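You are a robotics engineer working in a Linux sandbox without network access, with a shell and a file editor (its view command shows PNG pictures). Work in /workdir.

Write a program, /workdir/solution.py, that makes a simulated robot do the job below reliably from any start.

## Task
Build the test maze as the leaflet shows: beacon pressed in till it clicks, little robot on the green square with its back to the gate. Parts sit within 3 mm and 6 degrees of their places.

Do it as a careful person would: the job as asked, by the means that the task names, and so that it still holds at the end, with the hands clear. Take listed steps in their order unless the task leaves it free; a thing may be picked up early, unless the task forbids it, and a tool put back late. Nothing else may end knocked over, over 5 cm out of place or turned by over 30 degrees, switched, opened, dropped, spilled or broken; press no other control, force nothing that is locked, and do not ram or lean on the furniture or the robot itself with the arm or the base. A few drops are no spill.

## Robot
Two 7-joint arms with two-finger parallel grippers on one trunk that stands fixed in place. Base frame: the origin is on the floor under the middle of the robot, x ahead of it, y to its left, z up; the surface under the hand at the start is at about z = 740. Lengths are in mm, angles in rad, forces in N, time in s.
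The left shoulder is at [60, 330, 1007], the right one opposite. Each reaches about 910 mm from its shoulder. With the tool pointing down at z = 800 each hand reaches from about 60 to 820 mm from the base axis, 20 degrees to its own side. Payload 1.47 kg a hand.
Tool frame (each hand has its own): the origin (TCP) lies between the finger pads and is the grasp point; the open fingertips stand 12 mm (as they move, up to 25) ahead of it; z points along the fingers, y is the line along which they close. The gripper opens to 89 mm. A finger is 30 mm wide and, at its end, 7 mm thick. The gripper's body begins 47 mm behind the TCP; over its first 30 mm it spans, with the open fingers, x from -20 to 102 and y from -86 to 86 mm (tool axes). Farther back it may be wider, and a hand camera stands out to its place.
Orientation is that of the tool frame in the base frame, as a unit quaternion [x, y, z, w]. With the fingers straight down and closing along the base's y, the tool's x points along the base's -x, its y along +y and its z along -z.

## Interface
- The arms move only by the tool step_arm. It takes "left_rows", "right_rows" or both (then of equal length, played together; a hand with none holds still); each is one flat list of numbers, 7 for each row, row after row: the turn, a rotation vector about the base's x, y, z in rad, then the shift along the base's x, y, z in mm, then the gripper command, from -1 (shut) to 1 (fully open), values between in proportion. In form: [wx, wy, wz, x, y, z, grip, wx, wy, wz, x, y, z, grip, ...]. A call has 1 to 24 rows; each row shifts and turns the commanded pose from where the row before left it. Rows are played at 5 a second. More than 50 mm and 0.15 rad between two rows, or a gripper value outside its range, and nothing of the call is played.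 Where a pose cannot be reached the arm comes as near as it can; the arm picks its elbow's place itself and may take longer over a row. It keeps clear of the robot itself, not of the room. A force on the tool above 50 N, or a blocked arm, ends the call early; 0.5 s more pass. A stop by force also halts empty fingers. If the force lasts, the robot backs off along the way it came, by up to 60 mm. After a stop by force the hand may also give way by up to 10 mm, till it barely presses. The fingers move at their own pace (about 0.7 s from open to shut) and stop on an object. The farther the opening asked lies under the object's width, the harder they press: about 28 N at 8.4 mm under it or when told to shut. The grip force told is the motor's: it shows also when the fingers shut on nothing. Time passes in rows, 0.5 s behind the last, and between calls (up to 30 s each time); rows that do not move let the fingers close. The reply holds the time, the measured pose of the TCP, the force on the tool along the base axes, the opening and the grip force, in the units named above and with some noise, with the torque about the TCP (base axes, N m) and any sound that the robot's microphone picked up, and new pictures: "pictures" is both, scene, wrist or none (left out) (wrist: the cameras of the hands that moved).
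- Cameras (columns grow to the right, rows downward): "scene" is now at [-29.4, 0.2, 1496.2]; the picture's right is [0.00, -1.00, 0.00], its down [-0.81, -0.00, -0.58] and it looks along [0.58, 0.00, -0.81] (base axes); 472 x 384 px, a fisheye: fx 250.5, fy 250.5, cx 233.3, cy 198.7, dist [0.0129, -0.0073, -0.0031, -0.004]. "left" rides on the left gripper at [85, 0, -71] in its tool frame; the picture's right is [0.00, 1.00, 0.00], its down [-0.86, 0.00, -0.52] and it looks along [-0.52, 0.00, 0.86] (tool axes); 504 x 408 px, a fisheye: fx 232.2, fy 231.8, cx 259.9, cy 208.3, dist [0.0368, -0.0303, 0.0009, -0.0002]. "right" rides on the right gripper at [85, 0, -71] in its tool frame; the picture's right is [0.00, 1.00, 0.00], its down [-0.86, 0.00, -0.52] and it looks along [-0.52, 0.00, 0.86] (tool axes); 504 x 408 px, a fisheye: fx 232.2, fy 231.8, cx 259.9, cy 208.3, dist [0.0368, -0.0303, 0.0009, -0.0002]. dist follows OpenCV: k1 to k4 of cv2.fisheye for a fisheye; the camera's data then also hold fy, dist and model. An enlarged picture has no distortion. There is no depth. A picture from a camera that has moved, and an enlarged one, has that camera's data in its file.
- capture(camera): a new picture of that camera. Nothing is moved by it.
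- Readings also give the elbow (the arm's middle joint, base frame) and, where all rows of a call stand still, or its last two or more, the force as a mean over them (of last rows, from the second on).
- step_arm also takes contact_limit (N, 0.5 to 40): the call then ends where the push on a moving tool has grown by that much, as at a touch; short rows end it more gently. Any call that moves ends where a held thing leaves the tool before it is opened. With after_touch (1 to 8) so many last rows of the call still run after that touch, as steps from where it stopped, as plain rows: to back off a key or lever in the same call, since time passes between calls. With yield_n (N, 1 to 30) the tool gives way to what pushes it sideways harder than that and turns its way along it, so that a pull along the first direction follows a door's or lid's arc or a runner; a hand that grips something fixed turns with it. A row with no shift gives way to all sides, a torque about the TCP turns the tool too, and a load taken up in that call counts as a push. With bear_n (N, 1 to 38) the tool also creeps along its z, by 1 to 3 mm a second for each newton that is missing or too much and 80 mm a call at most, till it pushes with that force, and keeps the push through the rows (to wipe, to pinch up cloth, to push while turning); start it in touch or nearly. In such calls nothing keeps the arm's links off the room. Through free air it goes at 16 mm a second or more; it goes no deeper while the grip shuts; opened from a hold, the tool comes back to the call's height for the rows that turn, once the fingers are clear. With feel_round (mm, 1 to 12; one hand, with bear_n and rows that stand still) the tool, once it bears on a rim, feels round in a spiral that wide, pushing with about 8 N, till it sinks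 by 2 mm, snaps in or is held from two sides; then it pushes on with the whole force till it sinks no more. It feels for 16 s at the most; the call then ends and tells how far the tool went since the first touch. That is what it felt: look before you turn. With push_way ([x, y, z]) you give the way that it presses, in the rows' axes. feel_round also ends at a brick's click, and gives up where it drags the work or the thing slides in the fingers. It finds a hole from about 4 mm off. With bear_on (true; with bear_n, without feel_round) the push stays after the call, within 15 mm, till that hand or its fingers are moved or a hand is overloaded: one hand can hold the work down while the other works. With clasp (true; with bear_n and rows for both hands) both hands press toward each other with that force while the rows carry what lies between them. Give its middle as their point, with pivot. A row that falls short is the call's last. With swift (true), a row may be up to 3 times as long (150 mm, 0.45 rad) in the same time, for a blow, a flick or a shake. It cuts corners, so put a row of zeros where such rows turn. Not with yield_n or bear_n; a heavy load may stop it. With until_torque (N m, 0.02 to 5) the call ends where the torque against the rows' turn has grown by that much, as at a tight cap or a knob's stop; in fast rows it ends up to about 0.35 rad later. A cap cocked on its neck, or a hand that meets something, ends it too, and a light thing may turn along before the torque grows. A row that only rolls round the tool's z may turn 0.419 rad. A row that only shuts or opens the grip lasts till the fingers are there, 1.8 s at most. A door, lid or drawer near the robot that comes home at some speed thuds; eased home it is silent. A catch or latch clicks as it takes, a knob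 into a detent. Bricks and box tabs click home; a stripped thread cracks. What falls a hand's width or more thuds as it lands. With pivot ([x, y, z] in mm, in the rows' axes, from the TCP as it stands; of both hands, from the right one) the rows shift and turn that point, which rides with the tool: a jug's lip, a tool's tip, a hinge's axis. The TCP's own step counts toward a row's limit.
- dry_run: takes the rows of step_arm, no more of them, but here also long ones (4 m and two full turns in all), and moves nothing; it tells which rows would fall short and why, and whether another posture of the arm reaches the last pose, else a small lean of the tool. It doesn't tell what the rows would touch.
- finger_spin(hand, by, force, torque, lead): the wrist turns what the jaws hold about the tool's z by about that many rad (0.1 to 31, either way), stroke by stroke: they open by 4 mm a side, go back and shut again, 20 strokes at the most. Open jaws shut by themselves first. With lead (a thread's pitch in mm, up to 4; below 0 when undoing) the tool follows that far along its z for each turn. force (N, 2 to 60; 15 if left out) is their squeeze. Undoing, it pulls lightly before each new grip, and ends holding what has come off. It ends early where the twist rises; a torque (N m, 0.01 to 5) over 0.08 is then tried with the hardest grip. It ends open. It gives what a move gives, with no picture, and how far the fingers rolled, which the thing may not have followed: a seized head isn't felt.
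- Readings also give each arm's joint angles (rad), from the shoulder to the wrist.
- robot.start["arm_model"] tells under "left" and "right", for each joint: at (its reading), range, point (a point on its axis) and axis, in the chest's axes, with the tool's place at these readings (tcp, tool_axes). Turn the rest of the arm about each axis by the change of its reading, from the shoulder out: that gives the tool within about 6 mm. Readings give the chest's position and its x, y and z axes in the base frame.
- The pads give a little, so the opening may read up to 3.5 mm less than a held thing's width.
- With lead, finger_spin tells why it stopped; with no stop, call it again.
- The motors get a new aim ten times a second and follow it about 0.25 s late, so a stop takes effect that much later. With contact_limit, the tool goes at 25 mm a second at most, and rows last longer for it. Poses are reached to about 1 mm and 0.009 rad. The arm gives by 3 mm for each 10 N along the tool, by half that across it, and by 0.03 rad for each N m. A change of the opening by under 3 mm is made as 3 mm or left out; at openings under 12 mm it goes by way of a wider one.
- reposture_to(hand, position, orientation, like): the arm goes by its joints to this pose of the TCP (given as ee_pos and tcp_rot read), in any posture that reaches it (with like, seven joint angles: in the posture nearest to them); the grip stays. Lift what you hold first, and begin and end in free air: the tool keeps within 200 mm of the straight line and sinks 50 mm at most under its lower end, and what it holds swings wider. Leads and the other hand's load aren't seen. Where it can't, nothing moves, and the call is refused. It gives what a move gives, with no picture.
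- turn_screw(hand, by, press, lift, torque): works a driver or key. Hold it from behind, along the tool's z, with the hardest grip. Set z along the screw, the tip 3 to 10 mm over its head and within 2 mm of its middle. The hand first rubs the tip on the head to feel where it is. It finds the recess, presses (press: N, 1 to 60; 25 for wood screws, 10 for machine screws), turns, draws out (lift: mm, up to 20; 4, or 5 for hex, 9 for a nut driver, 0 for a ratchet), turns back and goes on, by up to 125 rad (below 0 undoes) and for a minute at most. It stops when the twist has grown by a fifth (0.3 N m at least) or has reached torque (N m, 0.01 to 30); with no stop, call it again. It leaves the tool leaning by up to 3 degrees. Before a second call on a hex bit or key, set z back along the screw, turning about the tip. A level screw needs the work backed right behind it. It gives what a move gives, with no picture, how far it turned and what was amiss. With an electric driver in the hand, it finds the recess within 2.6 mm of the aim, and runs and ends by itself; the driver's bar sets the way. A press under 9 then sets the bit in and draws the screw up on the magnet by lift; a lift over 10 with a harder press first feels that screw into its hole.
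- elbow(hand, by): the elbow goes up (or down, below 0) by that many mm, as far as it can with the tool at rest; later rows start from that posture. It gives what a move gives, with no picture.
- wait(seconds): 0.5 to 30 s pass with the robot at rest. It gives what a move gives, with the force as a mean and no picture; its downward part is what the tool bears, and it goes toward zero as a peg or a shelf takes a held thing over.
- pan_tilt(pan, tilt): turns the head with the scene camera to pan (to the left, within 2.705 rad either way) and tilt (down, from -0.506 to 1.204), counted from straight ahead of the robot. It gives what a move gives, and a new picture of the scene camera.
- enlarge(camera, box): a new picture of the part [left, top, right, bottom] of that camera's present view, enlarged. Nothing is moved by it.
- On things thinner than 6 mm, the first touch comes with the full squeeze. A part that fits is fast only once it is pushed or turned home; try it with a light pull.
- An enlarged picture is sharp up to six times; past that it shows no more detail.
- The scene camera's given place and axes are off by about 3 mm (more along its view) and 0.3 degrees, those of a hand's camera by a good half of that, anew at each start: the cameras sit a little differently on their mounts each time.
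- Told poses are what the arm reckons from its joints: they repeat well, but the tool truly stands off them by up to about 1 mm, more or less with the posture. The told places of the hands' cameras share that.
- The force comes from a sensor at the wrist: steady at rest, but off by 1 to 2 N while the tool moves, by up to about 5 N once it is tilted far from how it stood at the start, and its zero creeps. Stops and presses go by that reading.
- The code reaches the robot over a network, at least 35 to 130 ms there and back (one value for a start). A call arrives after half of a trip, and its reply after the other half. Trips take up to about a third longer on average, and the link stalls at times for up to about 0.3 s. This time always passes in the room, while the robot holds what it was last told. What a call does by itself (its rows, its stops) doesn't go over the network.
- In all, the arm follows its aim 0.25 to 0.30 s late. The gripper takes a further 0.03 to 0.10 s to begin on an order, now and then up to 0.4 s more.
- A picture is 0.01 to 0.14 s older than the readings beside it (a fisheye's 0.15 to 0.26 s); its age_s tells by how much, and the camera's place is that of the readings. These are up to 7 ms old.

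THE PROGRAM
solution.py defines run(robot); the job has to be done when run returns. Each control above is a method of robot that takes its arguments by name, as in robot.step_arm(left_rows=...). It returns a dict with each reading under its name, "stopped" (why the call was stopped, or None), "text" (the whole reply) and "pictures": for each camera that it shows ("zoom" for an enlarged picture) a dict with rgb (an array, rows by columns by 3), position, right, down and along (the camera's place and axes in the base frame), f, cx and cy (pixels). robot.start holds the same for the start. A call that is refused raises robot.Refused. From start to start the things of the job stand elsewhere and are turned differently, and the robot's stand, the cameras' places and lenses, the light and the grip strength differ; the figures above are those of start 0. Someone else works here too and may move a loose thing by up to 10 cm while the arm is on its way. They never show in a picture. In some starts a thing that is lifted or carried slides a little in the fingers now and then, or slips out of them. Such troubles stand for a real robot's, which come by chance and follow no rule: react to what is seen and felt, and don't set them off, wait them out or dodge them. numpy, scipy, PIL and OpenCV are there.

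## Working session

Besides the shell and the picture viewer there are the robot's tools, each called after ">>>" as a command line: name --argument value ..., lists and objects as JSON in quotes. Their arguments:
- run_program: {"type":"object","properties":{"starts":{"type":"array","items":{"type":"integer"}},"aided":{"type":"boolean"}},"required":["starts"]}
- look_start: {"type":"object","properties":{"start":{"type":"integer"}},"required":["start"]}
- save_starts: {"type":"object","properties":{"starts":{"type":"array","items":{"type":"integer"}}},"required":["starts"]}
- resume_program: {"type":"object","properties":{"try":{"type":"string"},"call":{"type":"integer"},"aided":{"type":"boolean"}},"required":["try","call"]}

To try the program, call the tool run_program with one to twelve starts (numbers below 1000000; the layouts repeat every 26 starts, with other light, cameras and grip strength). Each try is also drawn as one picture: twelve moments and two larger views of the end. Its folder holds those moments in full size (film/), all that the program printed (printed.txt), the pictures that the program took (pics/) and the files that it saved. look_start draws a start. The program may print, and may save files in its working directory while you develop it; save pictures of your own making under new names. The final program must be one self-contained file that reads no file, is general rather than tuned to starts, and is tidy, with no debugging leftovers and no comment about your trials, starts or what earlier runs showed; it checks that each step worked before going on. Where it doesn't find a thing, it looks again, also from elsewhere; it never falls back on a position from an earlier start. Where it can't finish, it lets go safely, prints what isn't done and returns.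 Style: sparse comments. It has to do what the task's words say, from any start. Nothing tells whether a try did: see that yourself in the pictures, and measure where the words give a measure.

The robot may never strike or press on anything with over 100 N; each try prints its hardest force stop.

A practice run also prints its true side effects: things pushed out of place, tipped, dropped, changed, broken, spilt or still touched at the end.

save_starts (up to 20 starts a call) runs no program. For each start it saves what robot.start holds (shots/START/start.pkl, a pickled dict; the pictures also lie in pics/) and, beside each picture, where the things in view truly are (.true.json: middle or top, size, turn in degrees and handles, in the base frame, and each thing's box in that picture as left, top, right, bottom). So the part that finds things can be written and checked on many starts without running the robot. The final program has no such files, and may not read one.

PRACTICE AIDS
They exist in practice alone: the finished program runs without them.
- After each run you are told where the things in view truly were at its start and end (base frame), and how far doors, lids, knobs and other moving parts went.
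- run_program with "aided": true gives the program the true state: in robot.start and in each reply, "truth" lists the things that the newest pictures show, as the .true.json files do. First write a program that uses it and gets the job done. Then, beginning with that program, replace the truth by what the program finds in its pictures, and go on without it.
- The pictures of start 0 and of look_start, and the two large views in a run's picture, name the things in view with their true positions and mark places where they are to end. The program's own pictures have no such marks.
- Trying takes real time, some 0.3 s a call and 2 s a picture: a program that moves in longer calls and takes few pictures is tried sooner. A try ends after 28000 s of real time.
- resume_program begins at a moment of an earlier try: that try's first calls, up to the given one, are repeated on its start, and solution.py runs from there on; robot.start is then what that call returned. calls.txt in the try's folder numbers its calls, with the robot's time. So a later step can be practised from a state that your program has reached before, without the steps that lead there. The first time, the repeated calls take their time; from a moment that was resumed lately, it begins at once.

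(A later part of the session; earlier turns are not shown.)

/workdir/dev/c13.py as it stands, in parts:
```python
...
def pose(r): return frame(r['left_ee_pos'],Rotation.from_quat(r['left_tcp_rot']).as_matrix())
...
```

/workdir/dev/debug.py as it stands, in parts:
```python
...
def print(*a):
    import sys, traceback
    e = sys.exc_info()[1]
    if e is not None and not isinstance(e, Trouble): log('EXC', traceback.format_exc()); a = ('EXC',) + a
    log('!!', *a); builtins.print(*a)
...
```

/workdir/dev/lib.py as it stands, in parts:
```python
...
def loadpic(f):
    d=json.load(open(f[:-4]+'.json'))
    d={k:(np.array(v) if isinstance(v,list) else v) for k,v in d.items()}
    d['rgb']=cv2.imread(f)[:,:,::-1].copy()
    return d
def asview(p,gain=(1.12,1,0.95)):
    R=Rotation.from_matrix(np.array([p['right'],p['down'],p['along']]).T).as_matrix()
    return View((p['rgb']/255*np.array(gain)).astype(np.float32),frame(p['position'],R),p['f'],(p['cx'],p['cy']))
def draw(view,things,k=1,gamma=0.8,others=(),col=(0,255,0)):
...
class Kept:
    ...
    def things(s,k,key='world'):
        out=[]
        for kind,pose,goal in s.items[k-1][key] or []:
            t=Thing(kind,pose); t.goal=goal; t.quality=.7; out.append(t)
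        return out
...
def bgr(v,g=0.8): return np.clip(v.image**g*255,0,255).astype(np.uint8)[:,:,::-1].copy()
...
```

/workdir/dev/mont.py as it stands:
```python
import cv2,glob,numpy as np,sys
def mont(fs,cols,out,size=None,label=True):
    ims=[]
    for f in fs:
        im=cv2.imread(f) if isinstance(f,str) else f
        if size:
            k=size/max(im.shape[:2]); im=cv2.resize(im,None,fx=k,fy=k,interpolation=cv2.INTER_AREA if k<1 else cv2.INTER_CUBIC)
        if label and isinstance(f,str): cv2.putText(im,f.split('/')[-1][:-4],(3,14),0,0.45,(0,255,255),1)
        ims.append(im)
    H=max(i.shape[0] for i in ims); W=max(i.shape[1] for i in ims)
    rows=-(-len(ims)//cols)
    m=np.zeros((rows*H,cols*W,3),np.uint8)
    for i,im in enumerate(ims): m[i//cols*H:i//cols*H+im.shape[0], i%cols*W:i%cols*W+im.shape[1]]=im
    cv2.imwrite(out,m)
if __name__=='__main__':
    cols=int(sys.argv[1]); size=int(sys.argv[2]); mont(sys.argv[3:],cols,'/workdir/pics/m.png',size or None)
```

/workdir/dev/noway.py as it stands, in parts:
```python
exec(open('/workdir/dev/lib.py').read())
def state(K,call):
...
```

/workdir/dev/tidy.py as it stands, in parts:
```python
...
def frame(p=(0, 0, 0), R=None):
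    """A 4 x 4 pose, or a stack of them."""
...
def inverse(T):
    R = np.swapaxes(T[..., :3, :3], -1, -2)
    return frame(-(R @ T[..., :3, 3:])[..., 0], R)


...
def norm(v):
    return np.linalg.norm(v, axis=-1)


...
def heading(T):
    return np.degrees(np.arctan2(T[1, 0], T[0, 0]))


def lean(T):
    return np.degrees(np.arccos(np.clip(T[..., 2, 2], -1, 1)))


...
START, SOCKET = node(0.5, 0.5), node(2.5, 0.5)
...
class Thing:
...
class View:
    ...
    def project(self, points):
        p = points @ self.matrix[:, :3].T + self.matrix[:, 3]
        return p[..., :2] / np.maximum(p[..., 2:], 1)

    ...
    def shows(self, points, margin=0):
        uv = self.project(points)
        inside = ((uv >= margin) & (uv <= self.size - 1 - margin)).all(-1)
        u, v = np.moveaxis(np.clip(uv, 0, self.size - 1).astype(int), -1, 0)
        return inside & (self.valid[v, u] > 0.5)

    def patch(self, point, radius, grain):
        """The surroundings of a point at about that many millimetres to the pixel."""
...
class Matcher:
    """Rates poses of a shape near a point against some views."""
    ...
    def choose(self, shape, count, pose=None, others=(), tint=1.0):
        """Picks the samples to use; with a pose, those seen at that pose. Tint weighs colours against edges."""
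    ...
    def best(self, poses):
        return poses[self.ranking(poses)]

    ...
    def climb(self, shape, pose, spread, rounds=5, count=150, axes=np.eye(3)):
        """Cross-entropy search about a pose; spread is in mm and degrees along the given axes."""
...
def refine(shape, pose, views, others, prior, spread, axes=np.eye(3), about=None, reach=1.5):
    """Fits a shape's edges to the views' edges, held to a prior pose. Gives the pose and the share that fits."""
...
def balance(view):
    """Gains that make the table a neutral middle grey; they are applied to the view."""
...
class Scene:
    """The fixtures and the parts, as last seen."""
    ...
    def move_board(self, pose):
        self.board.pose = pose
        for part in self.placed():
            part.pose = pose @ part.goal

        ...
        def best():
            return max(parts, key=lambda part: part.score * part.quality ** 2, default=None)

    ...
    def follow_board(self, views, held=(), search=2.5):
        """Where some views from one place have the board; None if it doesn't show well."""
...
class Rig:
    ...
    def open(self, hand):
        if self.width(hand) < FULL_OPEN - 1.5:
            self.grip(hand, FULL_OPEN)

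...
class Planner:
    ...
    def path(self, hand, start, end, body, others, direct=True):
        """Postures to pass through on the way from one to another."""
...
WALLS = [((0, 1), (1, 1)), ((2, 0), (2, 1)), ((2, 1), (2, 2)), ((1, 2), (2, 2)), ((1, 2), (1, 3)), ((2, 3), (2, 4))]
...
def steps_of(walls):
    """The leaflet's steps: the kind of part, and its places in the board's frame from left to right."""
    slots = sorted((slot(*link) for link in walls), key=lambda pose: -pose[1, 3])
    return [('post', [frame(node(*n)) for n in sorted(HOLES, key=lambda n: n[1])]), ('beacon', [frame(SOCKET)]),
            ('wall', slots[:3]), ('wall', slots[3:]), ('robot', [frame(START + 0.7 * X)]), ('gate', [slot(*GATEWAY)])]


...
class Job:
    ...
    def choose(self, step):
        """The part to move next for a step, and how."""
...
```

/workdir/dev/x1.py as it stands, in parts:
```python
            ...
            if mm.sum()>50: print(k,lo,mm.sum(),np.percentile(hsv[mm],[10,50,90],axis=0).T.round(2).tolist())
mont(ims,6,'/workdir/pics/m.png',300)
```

```bash
cd /workdir; python3 dev/final.py; sed -n 1,420p dev/tidy.py
```

```text
2510 lines
"""Builds the test maze from its leaflet: posts, beacon, walls, little robot, gate."""
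import collections
import contextlib
import itertools
import re

import cv2
import numpy as np
from scipy.spatial import ConvexHull
from scipy.spatial.transform import Rotation

X, Y, Z = np.eye(3)
HANDS = ('left', 'right')
RNG = np.random.default_rng(0)


# ---------------------------------------------------------------- frames

def frame(p=(0, 0, 0), R=None):
    """A 4 x 4 pose, or a stack of them."""
    p = np.asarray(p, float)
    R = np.eye(3) if R is None else np.asarray(R)
    T = np.zeros(np.broadcast_shapes(p.shape[:-1], R.shape[:-2]) + (4, 4))
    T[..., :3, :3], T[..., :3, 3], T[..., 3, 3] = R, p, 1
    return T


def rotation(vector):
    vector = np.asarray(vector, float)
    return Rotation.from_rotvec(vector.reshape(-1, 3)).as_matrix().reshape(vector.shape + (3,))


def turn(axis, degrees):
    return frame(R=rotation(np.radians(degrees)[..., None] * axis))


def rotvec(R):
    return Rotation.from_matrix(R.reshape(-1, 3, 3)).as_rotvec().reshape(R.shape[:-1])


def inverse(T):
    R = np.swapaxes(T[..., :3, :3], -1, -2)
    return frame(-(R @ T[..., :3, 3:])[..., 0], R)


def apply(T, points):
    return points @ np.swapaxes(T[..., :3, :3], -1, -2) + T[..., None, :3, 3]


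def shifted(T, vector):
    return frame(vector) @ T


def nudged(T, steps, about):
    """T shifted by steps[..., :3] and turned by steps[..., 3:] about a point."""
    R = rotation(steps[..., 3:])
    return frame(about + steps[..., :3] - R @ about, R) @ T


def difference(A, B):
    """The shift and the rotation vector that take pose B to pose A."""
    return A[..., :3, 3] - B[..., :3, 3], rotvec(A[..., :3, :3] @ np.swapaxes(B[..., :3, :3], -1, -2))


def apart(A, B):
    """About how far, in mm, two poses put a thing of a part's size apart."""
    shift, twist = difference(A, B)
    return norm(shift) + 40 * norm(twist)


def distinct(poses, count, spacing):
    """The first few poses that are not close to an earlier one."""
    chosen = []
    while len(poses) and len(chosen) < count:
        chosen.append(poses[0])
        poses = poses[apart(poses, poses[0]) > spacing]
    return chosen


def norm(v):
    return np.linalg.norm(v, axis=-1)


def unit(v):
    return v / (norm(v)[..., None] + 1e-12)


def ramp(value, low, high):
    return np.clip((value - low) / (high - low), 0, 1)


def combinations(*values):
    return np.array(list(itertools.product(*values)), float)


def heading(T):
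    return np.degrees(np.arctan2(T[1, 0], T[0, 0]))


def lean(T):
    return np.degrees(np.arccos(np.clip(T[..., 2, 2], -1, 1)))


def levelled(T):
    return frame(T[:3, 3]) @ turn(Z, heading(T))


def pointing_down(position, yaw):
    return frame(position) @ turn(Z, yaw) @ turn(Y, 180)


def around(point, radius, height):
    """Points that bound an upright cylinder about a point."""
    angles = np.arange(8) * np.pi / 4
    return point + np.array([(radius * np.cos(a), radius * np.sin(a), z) for a in angles for z in span(height)])


# ---------------------------------------------------------------- shapes

GREY, RED, GREEN, YELLOW, ORANGE, BLUE, WOOD, DARK, PLAIN = range(9)
PITCH, SLAB, HEIGHT, PEG = 84.0, 15.0, 36.0, 10.0


class Solid:
    """A convex piece with one colour, and perhaps another on top."""

    def __init__(self, points, colour, top=None):
        self.points = np.array(points, float)
        planes = ConvexHull(self.points).equations
        self.planes = planes[np.unique(planes.round(4) + 0.0, axis=0, return_index=True)[1]]
        on = abs(self.planes[:, :3] @ self.points.T + self.planes[:, 3:]) < 1e-4
        self.faces, self.edges = [], []
        for plane, mask in zip(self.planes, on):
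            normal, corners = plane[:3], self.points[mask]
            spokes = corners - corners.mean(0)
            order = np.argsort(np.arctan2(np.cross(spokes[0], spokes) @ normal, spokes @ spokes[0]))
            self.faces.append((corners[order], normal, top if top is not None and normal[2] > 0.99 else colour))
        for i, j in itertools.combinations(range(len(on)), 2):
            ends = self.points[on[i] & on[j]]
            if len(ends) >= 2:
                along = ends @ np.cross(self.planes[i, :3], self.planes[j, :3])
                self.edges.append((ends[[along.argmin(), along.argmax()]], self.planes[i, :3], self.planes[j, :3]))


def ring(x, y, z):
    return [(a, b, z) for a in x for b in y]


def block(x, y, z, colour, top=None):
    return Solid(ring(x, y, z[0]) + ring(x, y, z[1]), colour, top)


def prism(corners, z, colour):
    return Solid([(x, y, h) for x, y in corners for h in z], colour)


def lathe(profile, colour, T=np.eye(4), sides=36):
    angles = np.arange(sides) * 2 * np.pi / sides
    points = [(r * np.cos(a), r * np.sin(a), z) for r, z in profile for a in angles]
    return Solid(apply(T, np.array(points)), colour)


def span(half, middle=0.0):
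    return middle - half, middle + half


def boxes_of(*extents):
    """Boxes, given by their x, y and z ranges, as poses and half sizes."""
    extents = np.sort(np.array(extents, float), -1)
    return frame(extents.mean(-1)), (extents[..., 1] - extents[..., 0]) / 2


class Shape:
    """Convex solids, sampled along their edges and over their faces, and boxes that bound them."""

    def __init__(self, solids, extents, spacing=2.0):
        self.solids = solids
        self.boxes, self.halves = boxes_of(*extents)
        self.corners = np.vstack([s.points for s in solids])
        self.middle = (self.corners.min(0) + self.corners.max(0)) / 2
        self.radius = norm(self.corners - self.middle).max()
        count = max(len(s.planes) for s in solids)
        self.planes = np.array([s.planes[np.arange(count) % len(s.planes)] for s in solids])
        edges, spots = [], []
        for solid in solids:
            for (a, b), left, right in solid.edges:
                n = max(1, round(norm(b - a) / spacing))
                for t in (np.arange(n) + 0.5) / n:
                    edges.append([*(a + t * (b - a)), *unit(b - a), *left, *right, norm(b - a) / n])
            for corners, normal, colour in solid.faces:
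                if colour < DARK:
                    spots += [[*p, *normal, area, colour] for p, area in face_spots(corners, normal, 2 * spacing)]
        edges, spots = np.array(edges), np.array(spots).reshape(-1, 8)
        self.edges = edges[~self.inside(edges[:, :3] + 0.03 * unit(edges[:, 6:9] + edges[:, 9:12]))]
        self.spots = spots[~self.inside(spots[:, :3] + 0.03 * spots[:, 3:6])]

    def inside(self, points):
        inside = np.zeros(len(points), bool)
        for solid in self.solids:
            inside |= (points @ solid.planes[:, :3].T + solid.planes[:, 3]).max(1) < -0.005
        return inside


def face_spots(corners, normal, spacing):
    sides = np.roll(corners, -1, 0) - corners
    u = unit(sides[norm(sides).argmax()])
    axes = np.array([u, np.cross(normal, u)])
    flat = (corners - corners[0]) @ axes.T
    low, size = flat.min(0), np.ptp(flat, axis=0)
    counts = np.maximum(1, np.round(size / spacing)).astype(int)
    grid = (np.indices(counts).reshape(2, -1).T + 0.5) / counts * size + low
    points = corners[0] + grid @ axes
    keep = (np.cross(sides, points[:, None] - corners) @ normal).min(1) > -1e-6
    return [(p, size.prod() / counts.prod()) for p in points[keep]]


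def post_solids(x=0.0, y=0.0, peg=True):
    solids = [block(span(4.5, x), span(4.5, y), (0, 35), GREY, RED)]
    for a, b in itertools.product((-1, 1), repeat=2):
        wide = (x + 2.4 * a, x + 8 * a), (y + 2.4 * b, y + 8 * b)
        narrow = (x + 3.5 * a, x + 8 * a), (y + 3.5 * b, y + 8 * b)
        solids.append(Solid(ring(*wide, 0) + ring(*wide, 34.8) + ring(*narrow, HEIGHT), GREY))
    if peg:
        solids.append(Solid(ring(span(5), span(5), 0) + ring(span(5), span(5), -8.5)
                            + ring(span(3.5), span(3.5), -PEG), GREY))
    return solids


def wall_shape(side, top):
    solids = [block(span(33.4), span(5), (0, HEIGHT), side, top)]
    for a in (-1, 1):
        solids.append(Solid(ring((33.4 * a, 37 * a), span(2), 34.7) + ring((33.4 * a, 37 * a), span(2), 5.2)
                            + ring((33.4 * a, 34.5 * a), span(1), 1.2), side))
    return Shape(solids, [(span(33.4), span(5), (0, HEIGHT)), (span(37), span(2), (0, HEIGHT))])


def beacon_shape():
    return Shape([lathe([(11.1, 0), (11.9, 0.8), (11.9, 46.6), (11.1, 47.4)], YELLOW),
                  lathe([(9.35, 47.4), (9.35, 55), (7.2, 60), (3.7, 62)], ORANGE, sides=20),
                  lathe([(4.8, 0), (4.8, -7.3), (3, -9.8)], DARK, sides=12)],
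                 [(span(12), span(12), (0, 47.5)), (span(9), span(9), (47.5, 62)), (span(5), span(5), (-PEG, 0))])


def robot_shape():
    plate = [(x, y * s) for x, y in ((-25.5, 16), (13.7, 16), (25.5, 8)) for s in (-1, 1)]
    solids = [block((-21.5, 8.2), span(11.8), (5, 51.2), BLUE), prism(plate, (3.4, 5), BLUE),
              block((-19.7, -8.2), span(4), (51.2, 52), GREY),
              prism([(-8.2, -10.3), (-8.2, 10.3), (6.4, 0)], (51.2, 52), GREY)]
    for s in (-1, 1):
        solids.append(lathe([(11, -2.3), (11, 2.3)], DARK, frame((-8.5, 19.7 * s, 11)) @ turn(X, 90), 16))
        sensor = apply(frame((17.3, 6.6 * s, 0)) @ turn(Z, 22 * s), combinations(span(3.2), span(2.3), (5, 11)))
        solids.append(Solid(sensor, DARK))
    return Shape(solids, [((-21.7, 8.3), span(12), (0, 52)), (span(11, -8.5), span(22.5), (0, 22)),
                          (span(25.5), span(16), (0, 9))])


def node(row, column):
    """A grid point in the board's frame; rows count from the gate's side, columns from the left."""
    return np.array([(row - 1.5) * PITCH, (2 - column) * PITCH, 0])


def slot(a, b):
    return frame((node(*a) + node(*b)) / 2) @ turn(Z, 90 * (a[0] == b[0]))


NODES = list(itertools.product(range(4), range(5)))
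HOLES = [n for n in NODES if 0 < n[0] < 3 and 0 < n[1] < 4]
LINKS = [(a, b) for a in NODES for b in ((a[0] + 1, a[1]), (a[0], a[1] + 1)) if b in NODES]
INNER = [link for link in LINKS if link[0] in HOLES or link[1] in HOLES]
GATEWAY = ((0, 0), (0, 1))
START, SOCKET = node(0.5, 0.5), node(2.5, 0.5)


def board_shape():
    solids = [block(span(144), span(186), (-SLAB, 0), DARK)]
    extents = [(span(144), span(186), (-SLAB, 0))]
    for s in (-1, 1):
        extents += [(span(11), (186 * s, 206 * s), (-SLAB, 3 - SLAB)), (span(5), span(5, 196 * s), (-SLAB, 6 - SLAB))]
        solids.append(block(*extents[-2], PLAIN))
    for n in NODES:
        x, y, _ = node(*n)
        if n in HOLES:
            solids.append(block(span(5.3, x), span(5.3, y), (0, 0.02), DARK))
        else:
            solids += post_solids(x, y, peg=False)
            extents.append((span(8, x), span(8, y), (0, HEIGHT)))
    for a, b in LINKS:
        if (a, b) not in INNER + [GATEWAY]:
            x, y, _ = slot(a, b)[:3, 3]
            halves = (5, 33.4) if a[0] == b[0] else (33.4, 5)
            extents.append((span(halves[0], x), span(halves[1], y), (0, HEIGHT)))
            solids.append(block(*extents[-1], GREY, RED))
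    for (x, y, _), half, z, colour in ((START, 31, 0.02, GREEN), (SOCKET, 31, 0.02, YELLOW),
                                       (SOCKET, 15, 0.06, DARK), (SOCKET, 5.3, 0.1, DARK)):
        solids.append(block(span(half, x), span(half, y), (z - 0.02, z), colour))
    return Shape(solids, extents, spacing=4.0)


def leaflet_shape():
    """A sheet on a wedge; z runs up the sheet. Only its margin has a sure colour, which ends at its edge."""
    shape = Shape([Solid([(x, y, z) for x, z in ((0, 0), (0, 297), (4, -2), (133, 74)) for y in span(210)], GREY)],
                  [((0, 133), span(210), (-3, 297))], spacing=4.0)
    _, y, z, facing = shape.spots[:, :4].T
    sides, foot = shape.spots[(facing < -0.99) & (abs(y) > 202)], shape.spots[(facing < -0.99) & (z < 8)]
    beyond = np.vstack([sides, foot]) * (1, 1, 1, 1, 1, 1, -1, 1)
    beyond[:len(sides), 1] += 8 * np.sign(sides[:, 1])
    beyond[len(sides):, 2] -= 8
    shape.spots = np.vstack([sides, foot, beyond])
    shape.edges = shape.edges[shape.edges[:, 0] < 0.1]
    return shape


def plain_shape(extent, colour, spacing, extents=None):
    return Shape([block(*extent, colour)], extents or [extent], spacing)


SHAPES = {
    'post': Shape(post_solids(), [(span(8), span(8), (0, HEIGHT)), (span(5), span(5), (-PEG, 0))]),
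    'wall': wall_shape(GREY, RED),
    'gate': wall_shape(GREEN, GREEN),
    'beacon': beacon_shape(),
    'robot': robot_shape(),
    'board': board_shape(),
    'post holder': plain_shape((span(100), span(50), (0, 16)), WOOD, 6),
    'wall holder': plain_shape((span(139), span(44), (0, 8)), WOOD, 6,
                               [(span(139), span(44), (0, 8)), (span(133), span(30), (0, 14))]),
    'leaflet': leaflet_shape(),
}
PARTS = {'post': 6, 'wall': 6, 'gate': 1, 'beacon': 1, 'robot': 1}
SYMMETRY = {'post': 4, 'wall': 2, 'gate': 2, 'beacon': 180, 'robot': 1}


def twins(kind, pose):
    """The poses in which a part looks the same."""
    return pose @ turn(Z, np.arange(SYMMETRY[kind]) * 360 / SYMMETRY[kind])


def nearest_twin(kind, pose, other):
    poses = twins(kind, pose)
    return poses[norm(difference(poses, other)[1]).argmin()]


def misfit(kind, pose, place):
    """How far a part is from a place, in mm and in degrees."""
    pose, middle = nearest_twin(kind, pose, place), SHAPES[kind].middle[None]
    return norm(apply(pose, middle) - apply(place, middle))[0], np.degrees(norm(difference(pose, place)[1]))


class Thing:
    def __init__(self, kind, pose, shape=None):
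        self.kind, self.pose, self.shape = kind, pose, shape or SHAPES[kind]
        self.goal, self.misses = None, []
        self.score, self.quality = 0.0, 0.0

    @property
    def middle(self):
        return apply(self.pose, self.shape.middle[None])[0]

    def __str__(self):
        return f'{self.kind} at {self.middle.round().astype(int).tolist()}'


def boxes_in(things):
    if not things:
        return np.zeros((0, 4, 4)), np.zeros((0, 3))
    return (np.concatenate([t.pose @ t.shape.boxes for t in things]),
            np.concatenate([t.shape.halves for t in things]))


def clearance(boxes, halves, others, cap=10.0, sweep=(0, 0, 0)):
    """The gap, up to cap, between each set of boxes and some things, all along a straight sweep."""
    least = np.full(len(boxes), cap)
    if not len(boxes):
        return least
    fixed, sizes = boxes_in(others)
    halves, sweep = np.broadcast_to(halves, boxes.shape[:-2] + (3,)), np.broadcast_to(sweep, (len(boxes), 3))
    extent, fixed_extent = ((abs(b[..., :3, :3]) @ h[..., None])[..., 0] for b, h in ((boxes, halves), (fixed, sizes)))
    low = boxes[..., :3, 3] - extent - cap + np.minimum(sweep, 0)[:, None]
    high = boxes[..., :3, 3] + extent + cap + np.maximum(sweep, 0)[:, None]
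    fixed_low, fixed_high = fixed[:, :3, 3] - fixed_extent, fixed[:, :3, 3] + fixed_extent
    for j in np.flatnonzero(((low.min((0, 1)) < fixed_high) & (high.max((0, 1)) > fixed_low)).all(1)):
        n, k = np.nonzero(((low < fixed_high[j]) & (high > fixed_low[j])).all(2) & (least > -6)[:, None])
        A, way = inverse(fixed[j]) @ boxes[n, k], sweep[n] @ fixed[j, :3, :3]
        gaps = separation(A, halves[n, k], sizes[j], way, np.eye(3))
        close = gaps < cap
        n, k, A, way = n[close], k[close], A[close], way[close]
        own = np.swapaxes(A[:, :3, :3], 1, 2)
        edges = np.concatenate([np.broadcast_to(np.eye(3), own.shape), unit(way)[:, None]], 1)
        axes = np.concatenate([own, np.cross(own[:, :, None], edges[:, None]).reshape(-1, 12, 3)], 1)
        np.minimum.at(least, n, np.maximum(gaps[close], separation(A, halves[n, k], sizes[j], way, axes)))
    return least


def separation(boxes, halves, size, sweep, axes):
    """The widest gap along any of the axes between swept boxes and a box about the origin."""
    usable, axes = norm(axes) > 0.05, unit(axes)
    reach = (abs(axes @ boxes[:, :3, :3]) @ halves[..., None])[..., 0] + abs(axes) @ size
    offset, way = (axes @ boxes[:, :3, 3:])[..., 0], (axes @ sweep[..., None])[..., 0]
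    gaps = np.maximum(offset + np.minimum(way, 0), -offset - np.maximum(way, 0)) - reach
    return np.where(usable, gaps, -1e9).max(1)


def part_clearance(kind, poses, others, **options):
    return clearance(poses[:, None] @ SHAPES[kind].boxes, SHAPES[kind].halves, others, **options)


def distance(points, things):
    """How far each point is from the nearest of some things."""
    least = np.full(points.shape[:-1], 1e4)
    for box, half in zip(*boxes_in(things)):
        least = np.minimum(least, norm(np.maximum(abs((points - box[:3, 3]) @ box[:3, :3]) - half, 0)))
    return least


def bottoms(boxes, halves):
    return boxes[..., 2, 3] - (abs(boxes[..., 2, :3]) * halves).sum(-1)


# ---------------------------------------------------------------- pictures
```

```bash
cd /workdir; cp -r src old/src_1030; python3 dev/final.py /workdir/solution.py; grep -n "log(\|keep(\|open(\|pickle\|truth" solution.py; python3 -c "import solution"; md5sum solution.py
```

```text
2510 lines
952:    pixels = np.log(view.image[(view.valid > 0.5) & (view.known.max(2) == 0)][::20] + 0.01)
1503:    def open(self, hand):
1562:        return self[np.argsort(self.cost - 3 * np.log(RNG.random(len(self))) * RNG.random(len(self)))[:count]]
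2213:        rig.open(move.hand)
2379:        rig.open(hand)
ba95cf32cba146705e44c75628e80aac  solution.py
```

>>> run_program --starts '[13,14,15]'

```text
start 13: the program ran to its end; ended at 1035 s after 648 calls; force stops 0; side effects: none; picture: runs/042_start13/film.png
truly, at the start (base frame, mm): maze post middle [476.0, 402.0, 763.0], turned -177.0 degrees; maze post middle [765.0, 306.0, 763.0], turned 81.0 degrees; maze post middle [734.0, 239.0, 763.0], turned 158.0 degrees; maze post middle [404.0, -4.0, 763.0], turned 169.0 degrees; maze post middle [387.0, 188.0, 763.0], turned 37.0 degrees; maze post middle [608.0, 420.0, 763.0], turned 61.0 degrees; maze wall middle [460.0, -460.0, 758.0], turned -127.0 degrees; maze wall middle [785.0, -356.0, 745.0], turned 75.0 degrees; maze wall middle [728.0, -273.0, 758.0], turned -166.0 degrees; maze wall middle [690.0, -499.0, 758.0], turned 36.0 degrees; maze wall middle [567.0, -299.0, 765.0], turned 60.0 degrees; maze wall middle [907.0, -340.0, 758.0], turned -133.0 degrees; green gate middle [368.0, -181.0, 758.0], turned 100.0 degrees; little robot middle [431.0, 288.0, 766.0], turned -129.0 degrees; beacon middle [638.0, 324.0, 752.0], turned -2.0 degrees; post holder middle [600.0, 250.0, 748.0], turned -90.0 degrees
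truly, at the end (base frame, mm): maze post middle [658.0, 34.0, 768.0], turned -180.0 degrees; maze post middle [658.0, -50.0, 768.0], turned -180.0 degrees; maze post middle [658.0, -134.0, 768.0], turned 0.0 degrees; maze post middle [574.0, -134.0, 768.0], turned -1.0 degrees; maze post middle [574.0, 34.0, 768.0], turned 90.0 degrees; maze wall middle [659.0, -7.0, 773.0], turned 90.0 degrees; maze wall middle [616.0, -50.0, 773.0], turned 0.0 degrees; maze wall middle [658.0, 76.0, 773.0], turned -90.0 degrees; maze wall middle [658.0, -176.0, 773.0], turned 90.0 degrees; maze wall middle [532.0, 34.0, 773.0], turned 0.0 degrees; maze wall middle [574.0, -92.0, 773.0], turned 90.0 degrees; green gate middle [490.0, 76.0, 773.0], turned 90.0 degrees; little robot middle [533.0, 76.0, 781.0], turned -89.0 degrees; beacon middle [700.0, 76.0, 781.0], turned 115.0 degrees
The beacon slipped out.
The wall slipped out.

start 14: the program ran to its end; ended at 889 s after 532 calls; force stops 0; side effects: none; picture: runs/042_start14/film.png
truly, at the start (base frame, mm): maze post middle [424.0, 410.0, 763.0], turned 33.0 degrees; maze post middle [767.0, 273.0, 763.0], turned 140.0 degrees; maze post middle [359.0, 352.0, 763.0], turned 5.0 degrees; maze post middle [368.0, 234.0, 763.0], turned 91.0 degrees; maze post middle [813.0, 347.0, 763.0], turned 122.0 degrees; maze post middle [624.0, 452.0, 763.0], turned 46.0 degrees; maze wall middle [734.0, -328.0, 763.0], turned 128.0 degrees; maze wall middle [402.0, 18.0, 758.0], turned 3.0 degrees; maze wall middle [526.0, -195.0, 762.0], turned 100.0 degrees; maze wall middle [405.0, -304.0, 758.0], turned -16.0 degrees; maze wall middle [793.0, -154.0, 745.0], turned 99.0 degrees; maze wall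 middle [783.0, 76.0, 758.0], turned 99.0 degrees; green gate middle [356.0, -113.0, 758.0], turned 39.0 degrees; little robot middle [668.0, 525.0, 766.0], turned -108.0 degrees; beacon middle [704.0, 447.0, 752.0], turned 158.0 degrees; wall holder middle [623.0, -265.0, 747.0], turned -88.0 degrees
truly, at the end (base frame, mm): maze post middle [658.0, 134.0, 768.0], turned -90.0 degrees; maze post middle [574.0, -34.0, 768.0], turned 90.0 degrees; maze post middle [574.0, 50.0, 768.0], turned 0.0 degrees; maze post middle [658.0, -34.0, 768.0], turned -90.0 degrees; maze post middle [658.0, 50.0, 768.0], turned 0.0 degrees; maze post middle [574.0, 134.0, 768.0], turned 0.0 degrees; maze wall middle [574.0, 8.0, 773.0], turned -89.0 degrees; maze wall middle [659.0, 92.0, 773.0], turned 90.0 degrees; maze wall middle [659.0, 176.0, 773.0], turned 90.0 degrees; maze wall middle [658.0, -77.0, 773.0], turned 90.0 degrees; maze wall middle [616.0, 51.0, 773.0], turned 180.0 degrees; maze wall middle [533.0, 134.0, 773.0], turned 0.0 degrees; green gate middle [490.0, 176.0, 773.0], turned 90.0 degrees; little robot middle [532.0, 176.0, 781.0], turned -90.0 degrees; beacon middle [700.0, 176.0, 781.0], turned 90.0 degrees

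start 15: the program ran to its end; ended at 950 s after 602 calls; force stops 0; side effects: none; picture: runs/042_start15/film.png
truly, at the start (base frame, mm): maze post middle [398.0, 321.0, 763.0], turned -104.0 degrees; maze post middle [418.0, 414.0, 763.0], turned 67.0 degrees; maze post middle [467.0, 237.0, 763.0], turned 165.0 degrees; maze post middle [593.0, 398.0, 763.0], turned -140.0 degrees; maze post middle [739.0, 239.0, 763.0], turned 174.0 degrees; maze post middle [769.0, 171.0, 763.0], turned -152.0 degrees; maze wall middle [831.0, -349.0, 758.0], turned -85.0 degrees; maze wall middle [477.0, -447.0, 758.0], turned -174.0 degrees; maze wall middle [657.0, -467.0, 758.0], turned 5.0 degrees; maze wall middle [382.0, -148.0, 758.0], turned 159.0 degrees; maze wall middle [586.0, -265.0, 758.0], turned -45.0 degrees; maze wall middle [793.0, -430.0, 758.0], turned 152.0 degrees; green gate middle [330.0, -303.0, 758.0], turned 31.0 degrees; little robot middle [725.0, 440.0, 766.0], turned 87.0 degrees; post holder middle [600.0, 250.0, 748.0], turned -90.0 degrees
truly, at the end (base frame, mm): maze post middle [658.0, -134.0, 768.0], turned -90.0 degrees; maze post middle [574.0, 34.0, 768.0], turned 0.0 degrees; maze post middle [658.0, -50.0, 768.0], turned 180.0 degrees; maze post middle [658.0, 34.0, 768.0], turned -180.0 degrees; maze post middle [574.0, -50.0, 768.0], turned 91.0 degrees; maze post middle [574.0, -134.0, 768.0], turned 90.0 degrees; maze wall middle [616.0, -49.0, 773.0], turned 0.0 degrees; maze wall middle [574.0, -92.0, 773.0], turned -89.0 degrees; maze wall middle [658.0, -176.0, 773.0], turned 90.0 degrees; maze wall middle [658.0, 76.0, 773.0], turned -90.0 degrees; maze wall middle [532.0, 34.0, 773.0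], turned 0.0 degrees; maze wall middle [659.0, -7.0, 773.0], turned -90.0 degrees; green gate middle [490.0, 76.0, 773.0], turned 90.0 degrees; little robot middle [534.0, 74.0, 781.0], turned -91.0 degrees; beacon middle [700.0, 76.0, 781.0], turned 148.0 degrees
The post slipped out.
The wall slipped out.
```

View /workdir/runs/042_start13/film.png

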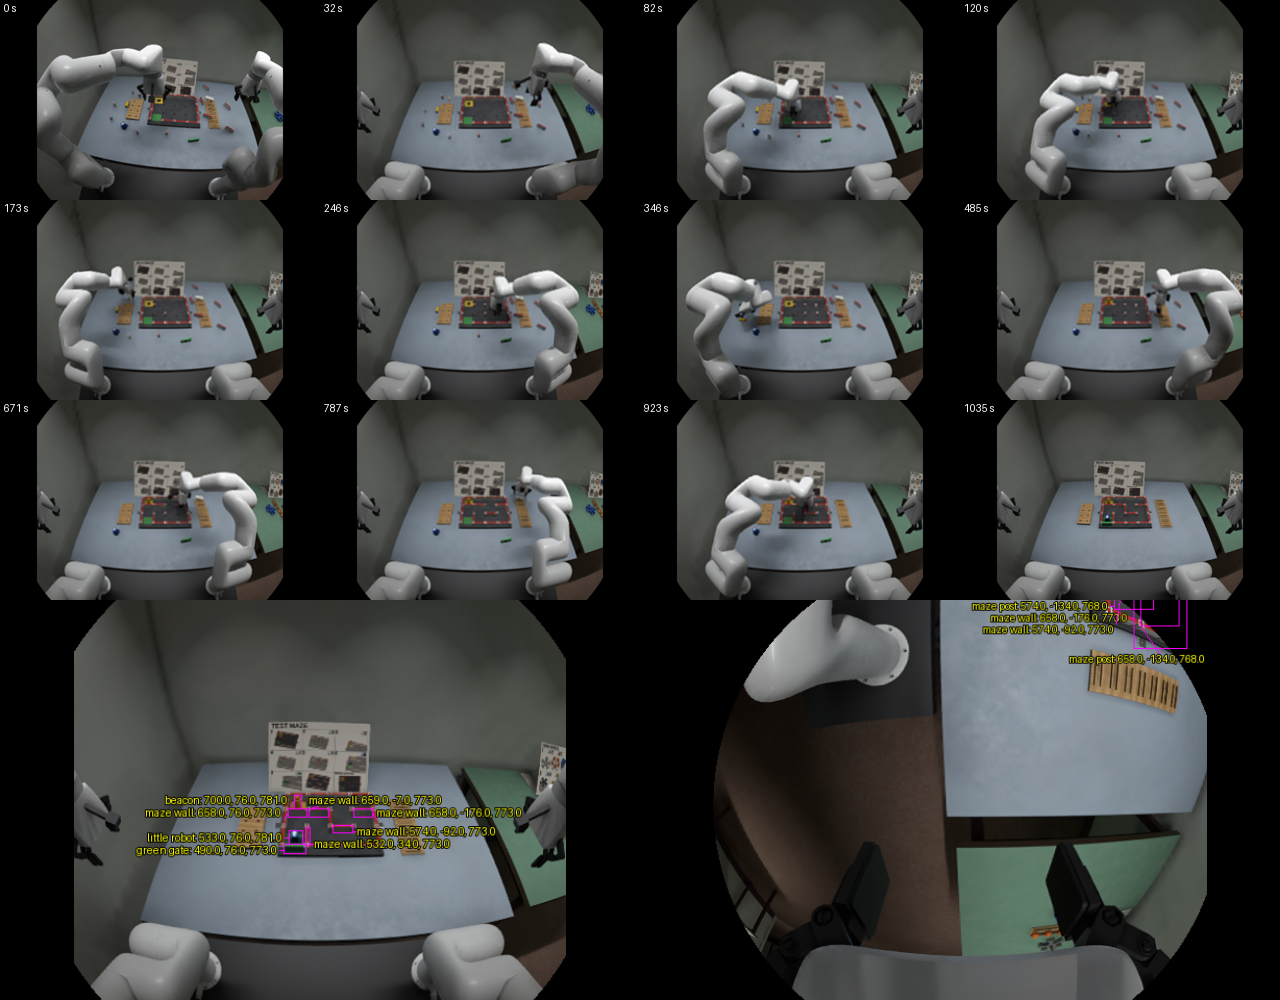

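```bash
cd /workdir; ls runs/042_start13 runs/042_start13/film; python3 -c "
import cv2,glob
for f in sorted(glob.glob('runs/042_start13/film/*')): print(f,cv2.imread(f).shape if f.endswith('png') else '')"
```

```text
runs/042_start13:
calls.txt
film
film.png
pics
printed.txt
solution.py

runs/042_start13/film:
00_0s.png
01_32s.png
02_82s.png
03_120s.png
04_173s.png
05_246s.png
06_346s.png
07_485s.png
08_671s.png
09_787s.png
10_923s.png
11_1035s.png
runs/042_start13/film/00_0s.png (400, 640, 3)
runs/042_start13/film/01_32s.png (400, 640, 3)
runs/042_start13/film/02_82s.png (400, 640, 3)
runs/042_start13/film/03_120s.png (400, 640, 3)
runs/042_start13/film/04_173s.png (400, 640, 3)
runs/042_start13/film/05_246s.png (400, 640, 3)
runs/042_start13/film/06_346s.png (400, 640, 3)
runs/042_start13/film/07_485s.png (400, 640, 3)
runs/042_start13/film/08_671s.png (400, 640, 3)
runs/042_start13/film/09_787s.png (400, 640, 3)
runs/042_start13/film/10_923s.png (400, 640, 3)
runs/042_start13/film/11_1035s.png (400, 640, 3)
```

```bash
cd /workdir; export OMP_NUM_THREADS=1; cat > dev/endcheck.py <<'EOF'
"""Leaflet (rectified from head zooms) and final maze (from the last review tiles), per run dir."""
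exec(open('/workdir/dev/lib.py').read())
def pics(d):
    return sorted(glob.glob(d+'/pics/*_zoom.png'),key=lambda f:int(os.path.basename(f).split('_')[0]))
def paste(views,P):
    out=np.zeros(P.shape[:2]+(3,),np.float32); best=np.full(P.shape[:2],1e9)
    for v in views:
        uv=v.project(P.reshape(-1,3)).reshape(P.shape[:2]+(2,)).astype(np.float32)
        ok=(uv>0).all(2)&(uv<v.size-1).all(2)&(((P-v.eye)@v.pose[:3,2])>0)
        g=norm(P-v.eye)/v.focal
        use=ok&(g<best); out[use]=cv2.remap(v.image,uv[...,0],uv[...,1],cv2.INTER_LINEAR)[use]; best[use]=g[use]
    out/=np.percentile(out[out.max(2)>0],98,axis=0)+1e-3
    return np.clip(out**0.8*255,0,255).astype(np.uint8)[:,:,::-1].copy()
rows=[]
for a in sys.argv[1:]:
    d,x,y=a.split(':'); x,y=float(x),float(y); d=glob.glob('/workdir/runs/'+d)[0]
    F=pics(d); V=[asview(loadpic(f),(1,1,1)) for f in F[-4:]]
    u,v=np.meshgrid(np.linspace(215,-215,560),np.linspace(175,-175,456))
    im=paste(V,np.dstack([x+v,y+u,np.full(u.shape,785.)]))
    cv2.putText(im,os.path.basename(d),(5,18),0,0.6,(0,255,255),2)
    rows.append(im)
while len(rows)%3: rows.append(rows[0]*0)
cv2.imwrite('/workdir/pics/m.png',np.vstack([np.hstack(rows[i:i+3]) for i in range(0,len(rows),3)]))
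EOF
python3 dev/endcheck.py 042_start13:616:-50 042_start14:616:50 042_start15:616:-50; ls runs/042_start13/pics | head -30; cat runs/042_start13/pics/003_zoom.json
```

```text
000_left.json
000_left.png
000_right.json
000_right.png
000_scene.json
000_scene.png
004_scene.json
004_scene.png
005_zoom.json
005_zoom.png
006_zoom.json
006_zoom.png
007_zoom.json
007_zoom.png
008_zoom.json
008_zoom.png
009_zoom.json
009_zoom.png
010_zoom.json
010_zoom.png
011_zoom.json
011_zoom.png
012_zoom.json
012_zoom.png
016_zoom.json
016_zoom.png
017_zoom.json
017_zoom.png
018_zoom.json
018_zoom.pngcat: runs/042_start13/pics/003_zoom.json: No such file or directory
```

View /workdir/pics/m.png

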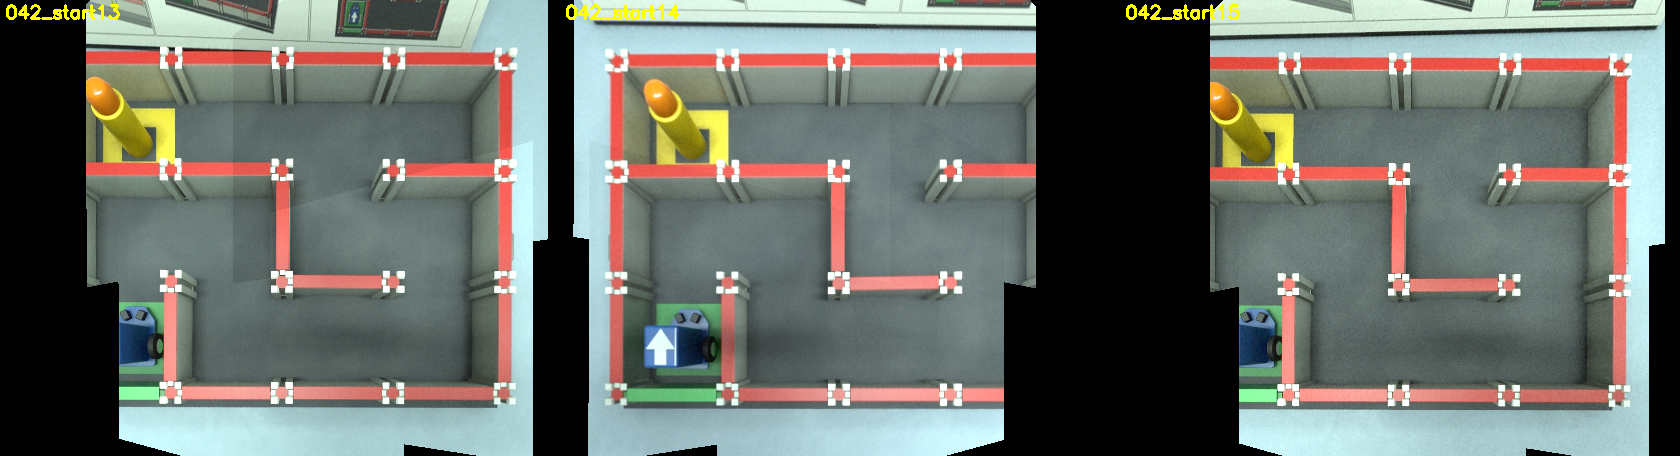

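```bash
cd /workdir; export OMP_NUM_THREADS=1; tail -95 runs/042_start15/calls.txt | cut -c1-170; ls runs/042_start15/pics | tail -5
```

```text
508 796.9 s step_arm
509 799.9 s step_arm
510 801.5 s step_arm
511 805.5 s step_arm
512 805.6 s dry_run
513 810.2 s step_arm
514 810.3 s enlarge
515 810.4 s enlarge
516 811.8 s step_arm
517 814.4 s step_arm
518 814.5 s enlarge
519 814.5 s enlarge
520 815.9 s step_arm
521 820.5 s step_arm
522 820.6 s enlarge
523 825.3 s step_arm
524 826.8 s step_arm
525 829.8 s step_arm
526 831.6 s step_arm
527 831.6 s enlarge
528 831.7 s enlarge
529 835.4 s reposture_to
530 837.6 s reposture_to
531 842.0 s reposture_to
532 843.3 s step_arm
533 843.3 s enlarge
534 845.7 s step_arm
535 847.8 s step_arm
536 847.8 s enlarge
537 850.9 s step_arm
538 851.9 s step_arm
539 855.3 s step_arm
540 856.7 s step_arm
541 860.9 s step_arm
542 861.0 s dry_run
543 866.5 s step_arm
544 868.9 s step_arm
545 868.9 s enlarge
546 869.0 s enlarge
547 870.3 s step_arm
548 873.8 s step_arm
549 873.8 s enlarge
550 873.9 s enlarge
551 875.1 s step_arm
552 876.8 s step_arm
553 878.2 s step_arm
554 880.6 s step_arm
555 882.3 s step_arm
556 882.3 s enlarge
557 882.4 s enlarge
558 885.1 s reposture_to
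559 886.3 s step_arm
560 886.4 s enlarge
561 887.8 s step_arm
562 890.4 s step_arm
563 890.4 s enlarge
564 892.5 s step_arm
565 893.5 s step_arm
566 896.1 s step_arm
567 897.6 s step_arm
568 901.8 s step_arm
569 901.9 s dry_run
570 907.4 s step_arm
571 907.4 s enlarge
572 907.5 s enlarge
573 908.8 s step_arm
574 911.4 s step_arm
575 911.5 s enlarge
576 911.5 s enlarge
577 912.8 s step_arm
578 917.6 s step_arm
579 917.7 s enlarge
580 922.2 s step_arm
581 923.6 s step_arm
582 925.2 s step_arm
583 926.5 s step_arm
584 929.3 s step_arm
585 931.1 s step_arm
586 931.2 s enlarge
587 931.3 s enlarge
588 932.9 s reposture_to
589 934.2 s step_arm
590 934.2 s enlarge
591 934.3 s enlarge
592 934.5 s enlarge
593 934.6 s enlarge
594 939.7 s reposture_to
595 941.5 s reposture_to
596 944.3 s reposture_to
597 946.4 s step_arm
598 946.4 s enlarge
599 946.5 s enlarge
600 946.5 s enlarge
601 946.6 s enlarge
602 949.6 s reposture_to
652_zoom.png
653_zoom.json
653_zoom.png
654_zoom.json
654_zoom.png
```

```bash
cd /workdir; export OMP_NUM_THREADS=1; cat > dev/robotpos.py <<'EOF'
exec(open('/workdir/dev/lib.py').read())
d=glob.glob('/workdir/runs/'+sys.argv[1])[0]; bx,by=map(float,sys.argv[2:4]); n=int(sys.argv[4])
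F=sorted(glob.glob(d+'/pics/*_zoom.png'),key=lambda f:int(os.path.basename(f).split('_')[0]))[-n:]
ims=[]
for f in F:
    v=asview(loadpic(f),(1,1,1)); v.hand=[]
    c=np.array([bx-84,by+126,790])
    if not v.shows(c[None]).any(): continue
    p=v.patch(c,60,0.2)
    if p is None: continue
    im=cv2.resize(bgr(p,0.6),(330,330)); cv2.putText(im,os.path.basename(f)[:3],(5,18),0,0.6,(0,255,255),2); ims.append(im)
while len(ims)%5: ims.append(ims[0]*0)
cv2.imwrite('/workdir/pics/m.png',np.vstack([np.hstack(ims[i:i+5]) for i in range(0,len(ims),5)]))
EOF
python3 dev/robotpos.py 042_start15 616 -50 24
```

```text
(no output)
```

View /workdir/pics/m.png

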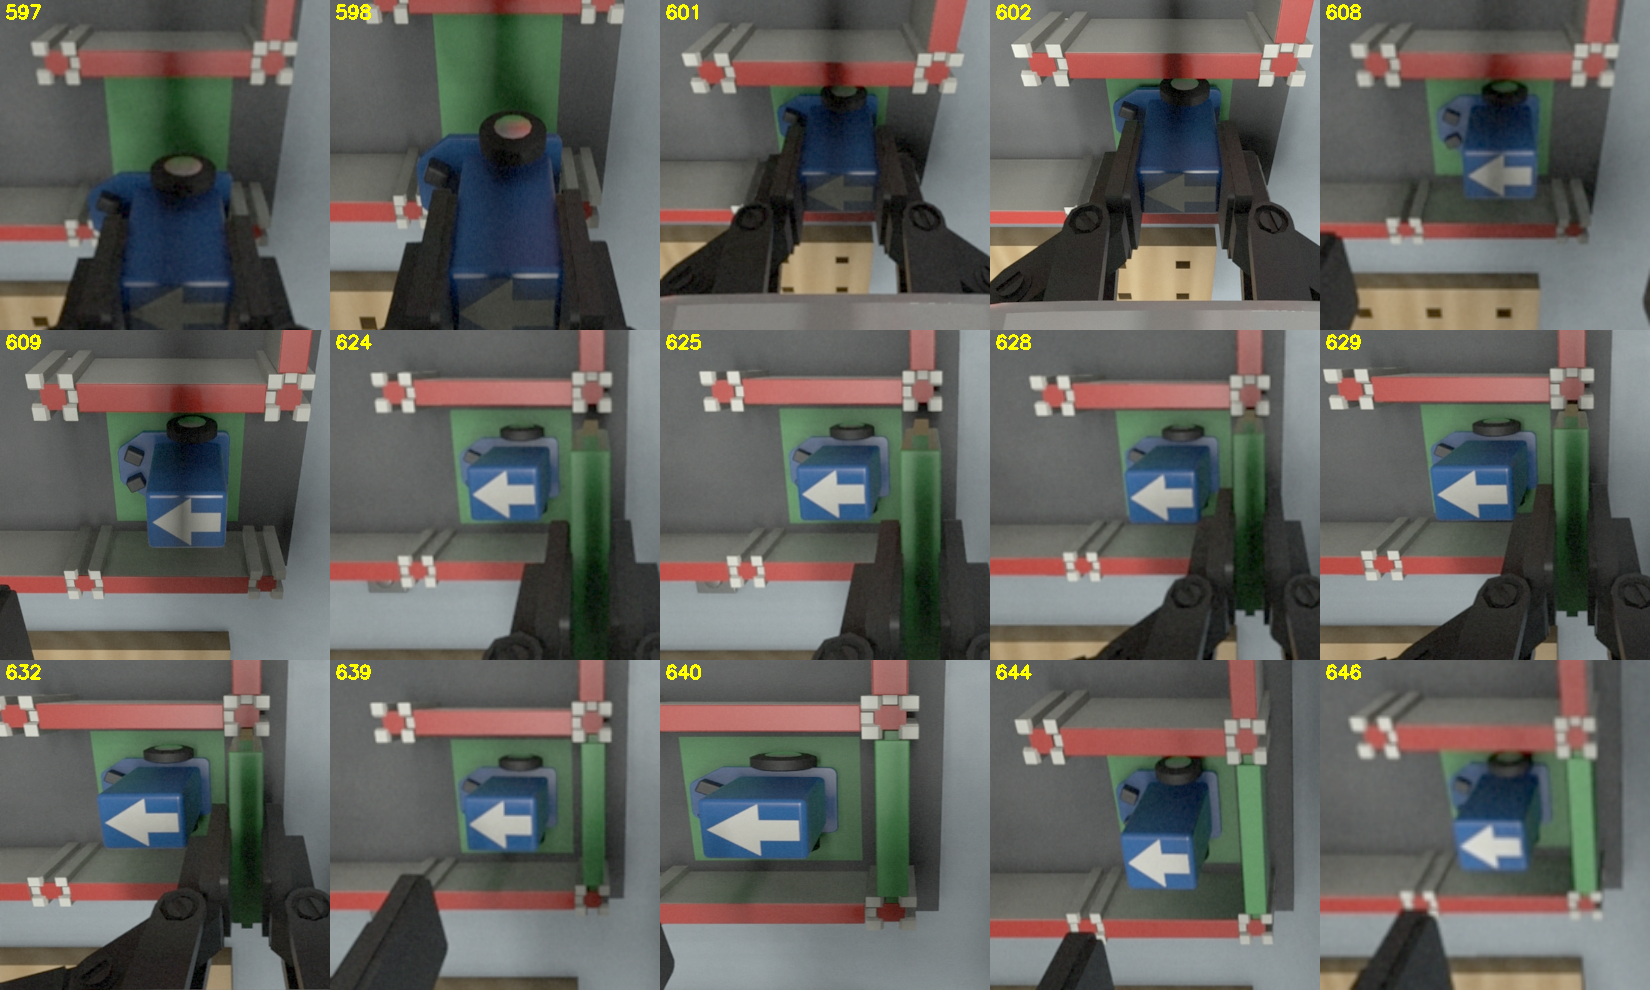

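```bash
cd /workdir; export OMP_NUM_THREADS=1; cat > dev/robotfit.py <<'EOF'
exec(open('/workdir/dev/lib.py').read())
d=glob.glob('/workdir/runs/'+sys.argv[1])[0]; bx,by=map(float,sys.argv[2:4])
ims=[]
for grp in sys.argv[4:]:
    V=[]
    for n in grp.split(','):
        v=asview(loadpic(f'{d}/pics/{int(n):03d}_zoom.png'),(1,1,1)); v.hand=[]; V.append(v)
    g=balance(V[0])
    for v in V[1:]: v.image*=g
    sc=Scene(Thing('board',frame((bx,by,755))))
    for kind,goals in steps_of(WALLS)[:4]:
        for goal in goals:
            t=Thing(kind,sc.board.pose@goal); t.goal=goal; sc.parts.append(t)
    r=Thing('robot',sc.board.pose@frame(START)); r.goal=frame(START); sc.parts.append(r)
    for s in (6,2.5):
        b=sc.follow_board(V,search=s)
        if b is not None: sc.move_board(b)
    others=sc.things(r); pose=r.pose
    m=Matcher(V,r.middle,80,0.5); pose=m.choose(r.shape,250,pose,others).climb(r.shape,pose,(1.5,1.5,0,0,0,1))
    out=[]
    for play in ((2,2,0.05,0.05,0.05,2),(1,1,1,1.5,1.5,2)):
        p,share=refine(r.shape,pose,V,others,pose,play,reach=1.0)
        rel=inverse(sc.board.pose@frame(START))@p
        out.append((rel[:3,3].round(2),round(heading(rel),1),round(float(lean(rel)),1),round(share,2)))
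    print(grp,sc.board.pose[:3,3],out)
    ims.append(cv2.resize(draw(V[-1].patch(r.middle,70,0.15),[Thing('robot',p),sc.board]),(550,550)))
while len(ims)%3: ims.append(ims[0]*0)
cv2.imwrite('/workdir/pics/m.png',np.vstack([np.hstack(ims[i:i+3]) for i in range(0,len(ims),3)]))
EOF
python3 dev/robotfit.py 042_start15 616 -50 601,602 608,609 624,625 639,640 644 646
```

```text
601,602 [616. -50. 755.] [(array([ 0.64, -1.88, -0.01]), np.float64(0.4), 0.0, np.float64(0.62)), (array([ 0.69, -1.74, -0.52]), np.float64(0.2), 0.4, np.float64(0.6))]
608,609 [615.69 -51.33 750.04] [(array([ 1.02, -1.39, -0.01]), np.float64(0.3), 0.0, np.float64(0.68)), (array([ 1.05, -1.1 ,  0.01]), np.float64(0.1), 0.5, np.float64(0.68))]
624,625 [615.62 -52.93 749.82] [(array([ 1.27, -1.25, -0.03]), np.float64(0.6), 0.0, np.float64(0.59)), (array([ 1.74, -0.75, -2.06]), np.float64(0.2), 0.3, np.float64(0.68))]
639,640 [615.67 -52.62 749.89] [(array([ 2.48, -1.57, -0.04]), np.float64(-0.8), 0.0, np.float64(0.61)), (array([ 2.99, -0.89, -1.67]), np.float64(-1.0), 0.4, np.float64(0.68))]
644 [615.65 -51.38 750.36] [(array([ 2.61, -1.66, -0.03]), np.float64(-1.3), 0.0, np.float64(0.58)), (array([ 3.17, -0.65, -1.55]), np.float64(-1.3), 0.1, np.float64(0.63))]
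646 [615.82 -51.43 750.06] [(array([ 2.48, -1.58, -0.02]), np.float64(-1.3), 0.0, np.float64(0.75)), (array([ 2.93, -0.79, -0.38]), np.float64(-1.7), 0.9, np.float64(0.76))]
```

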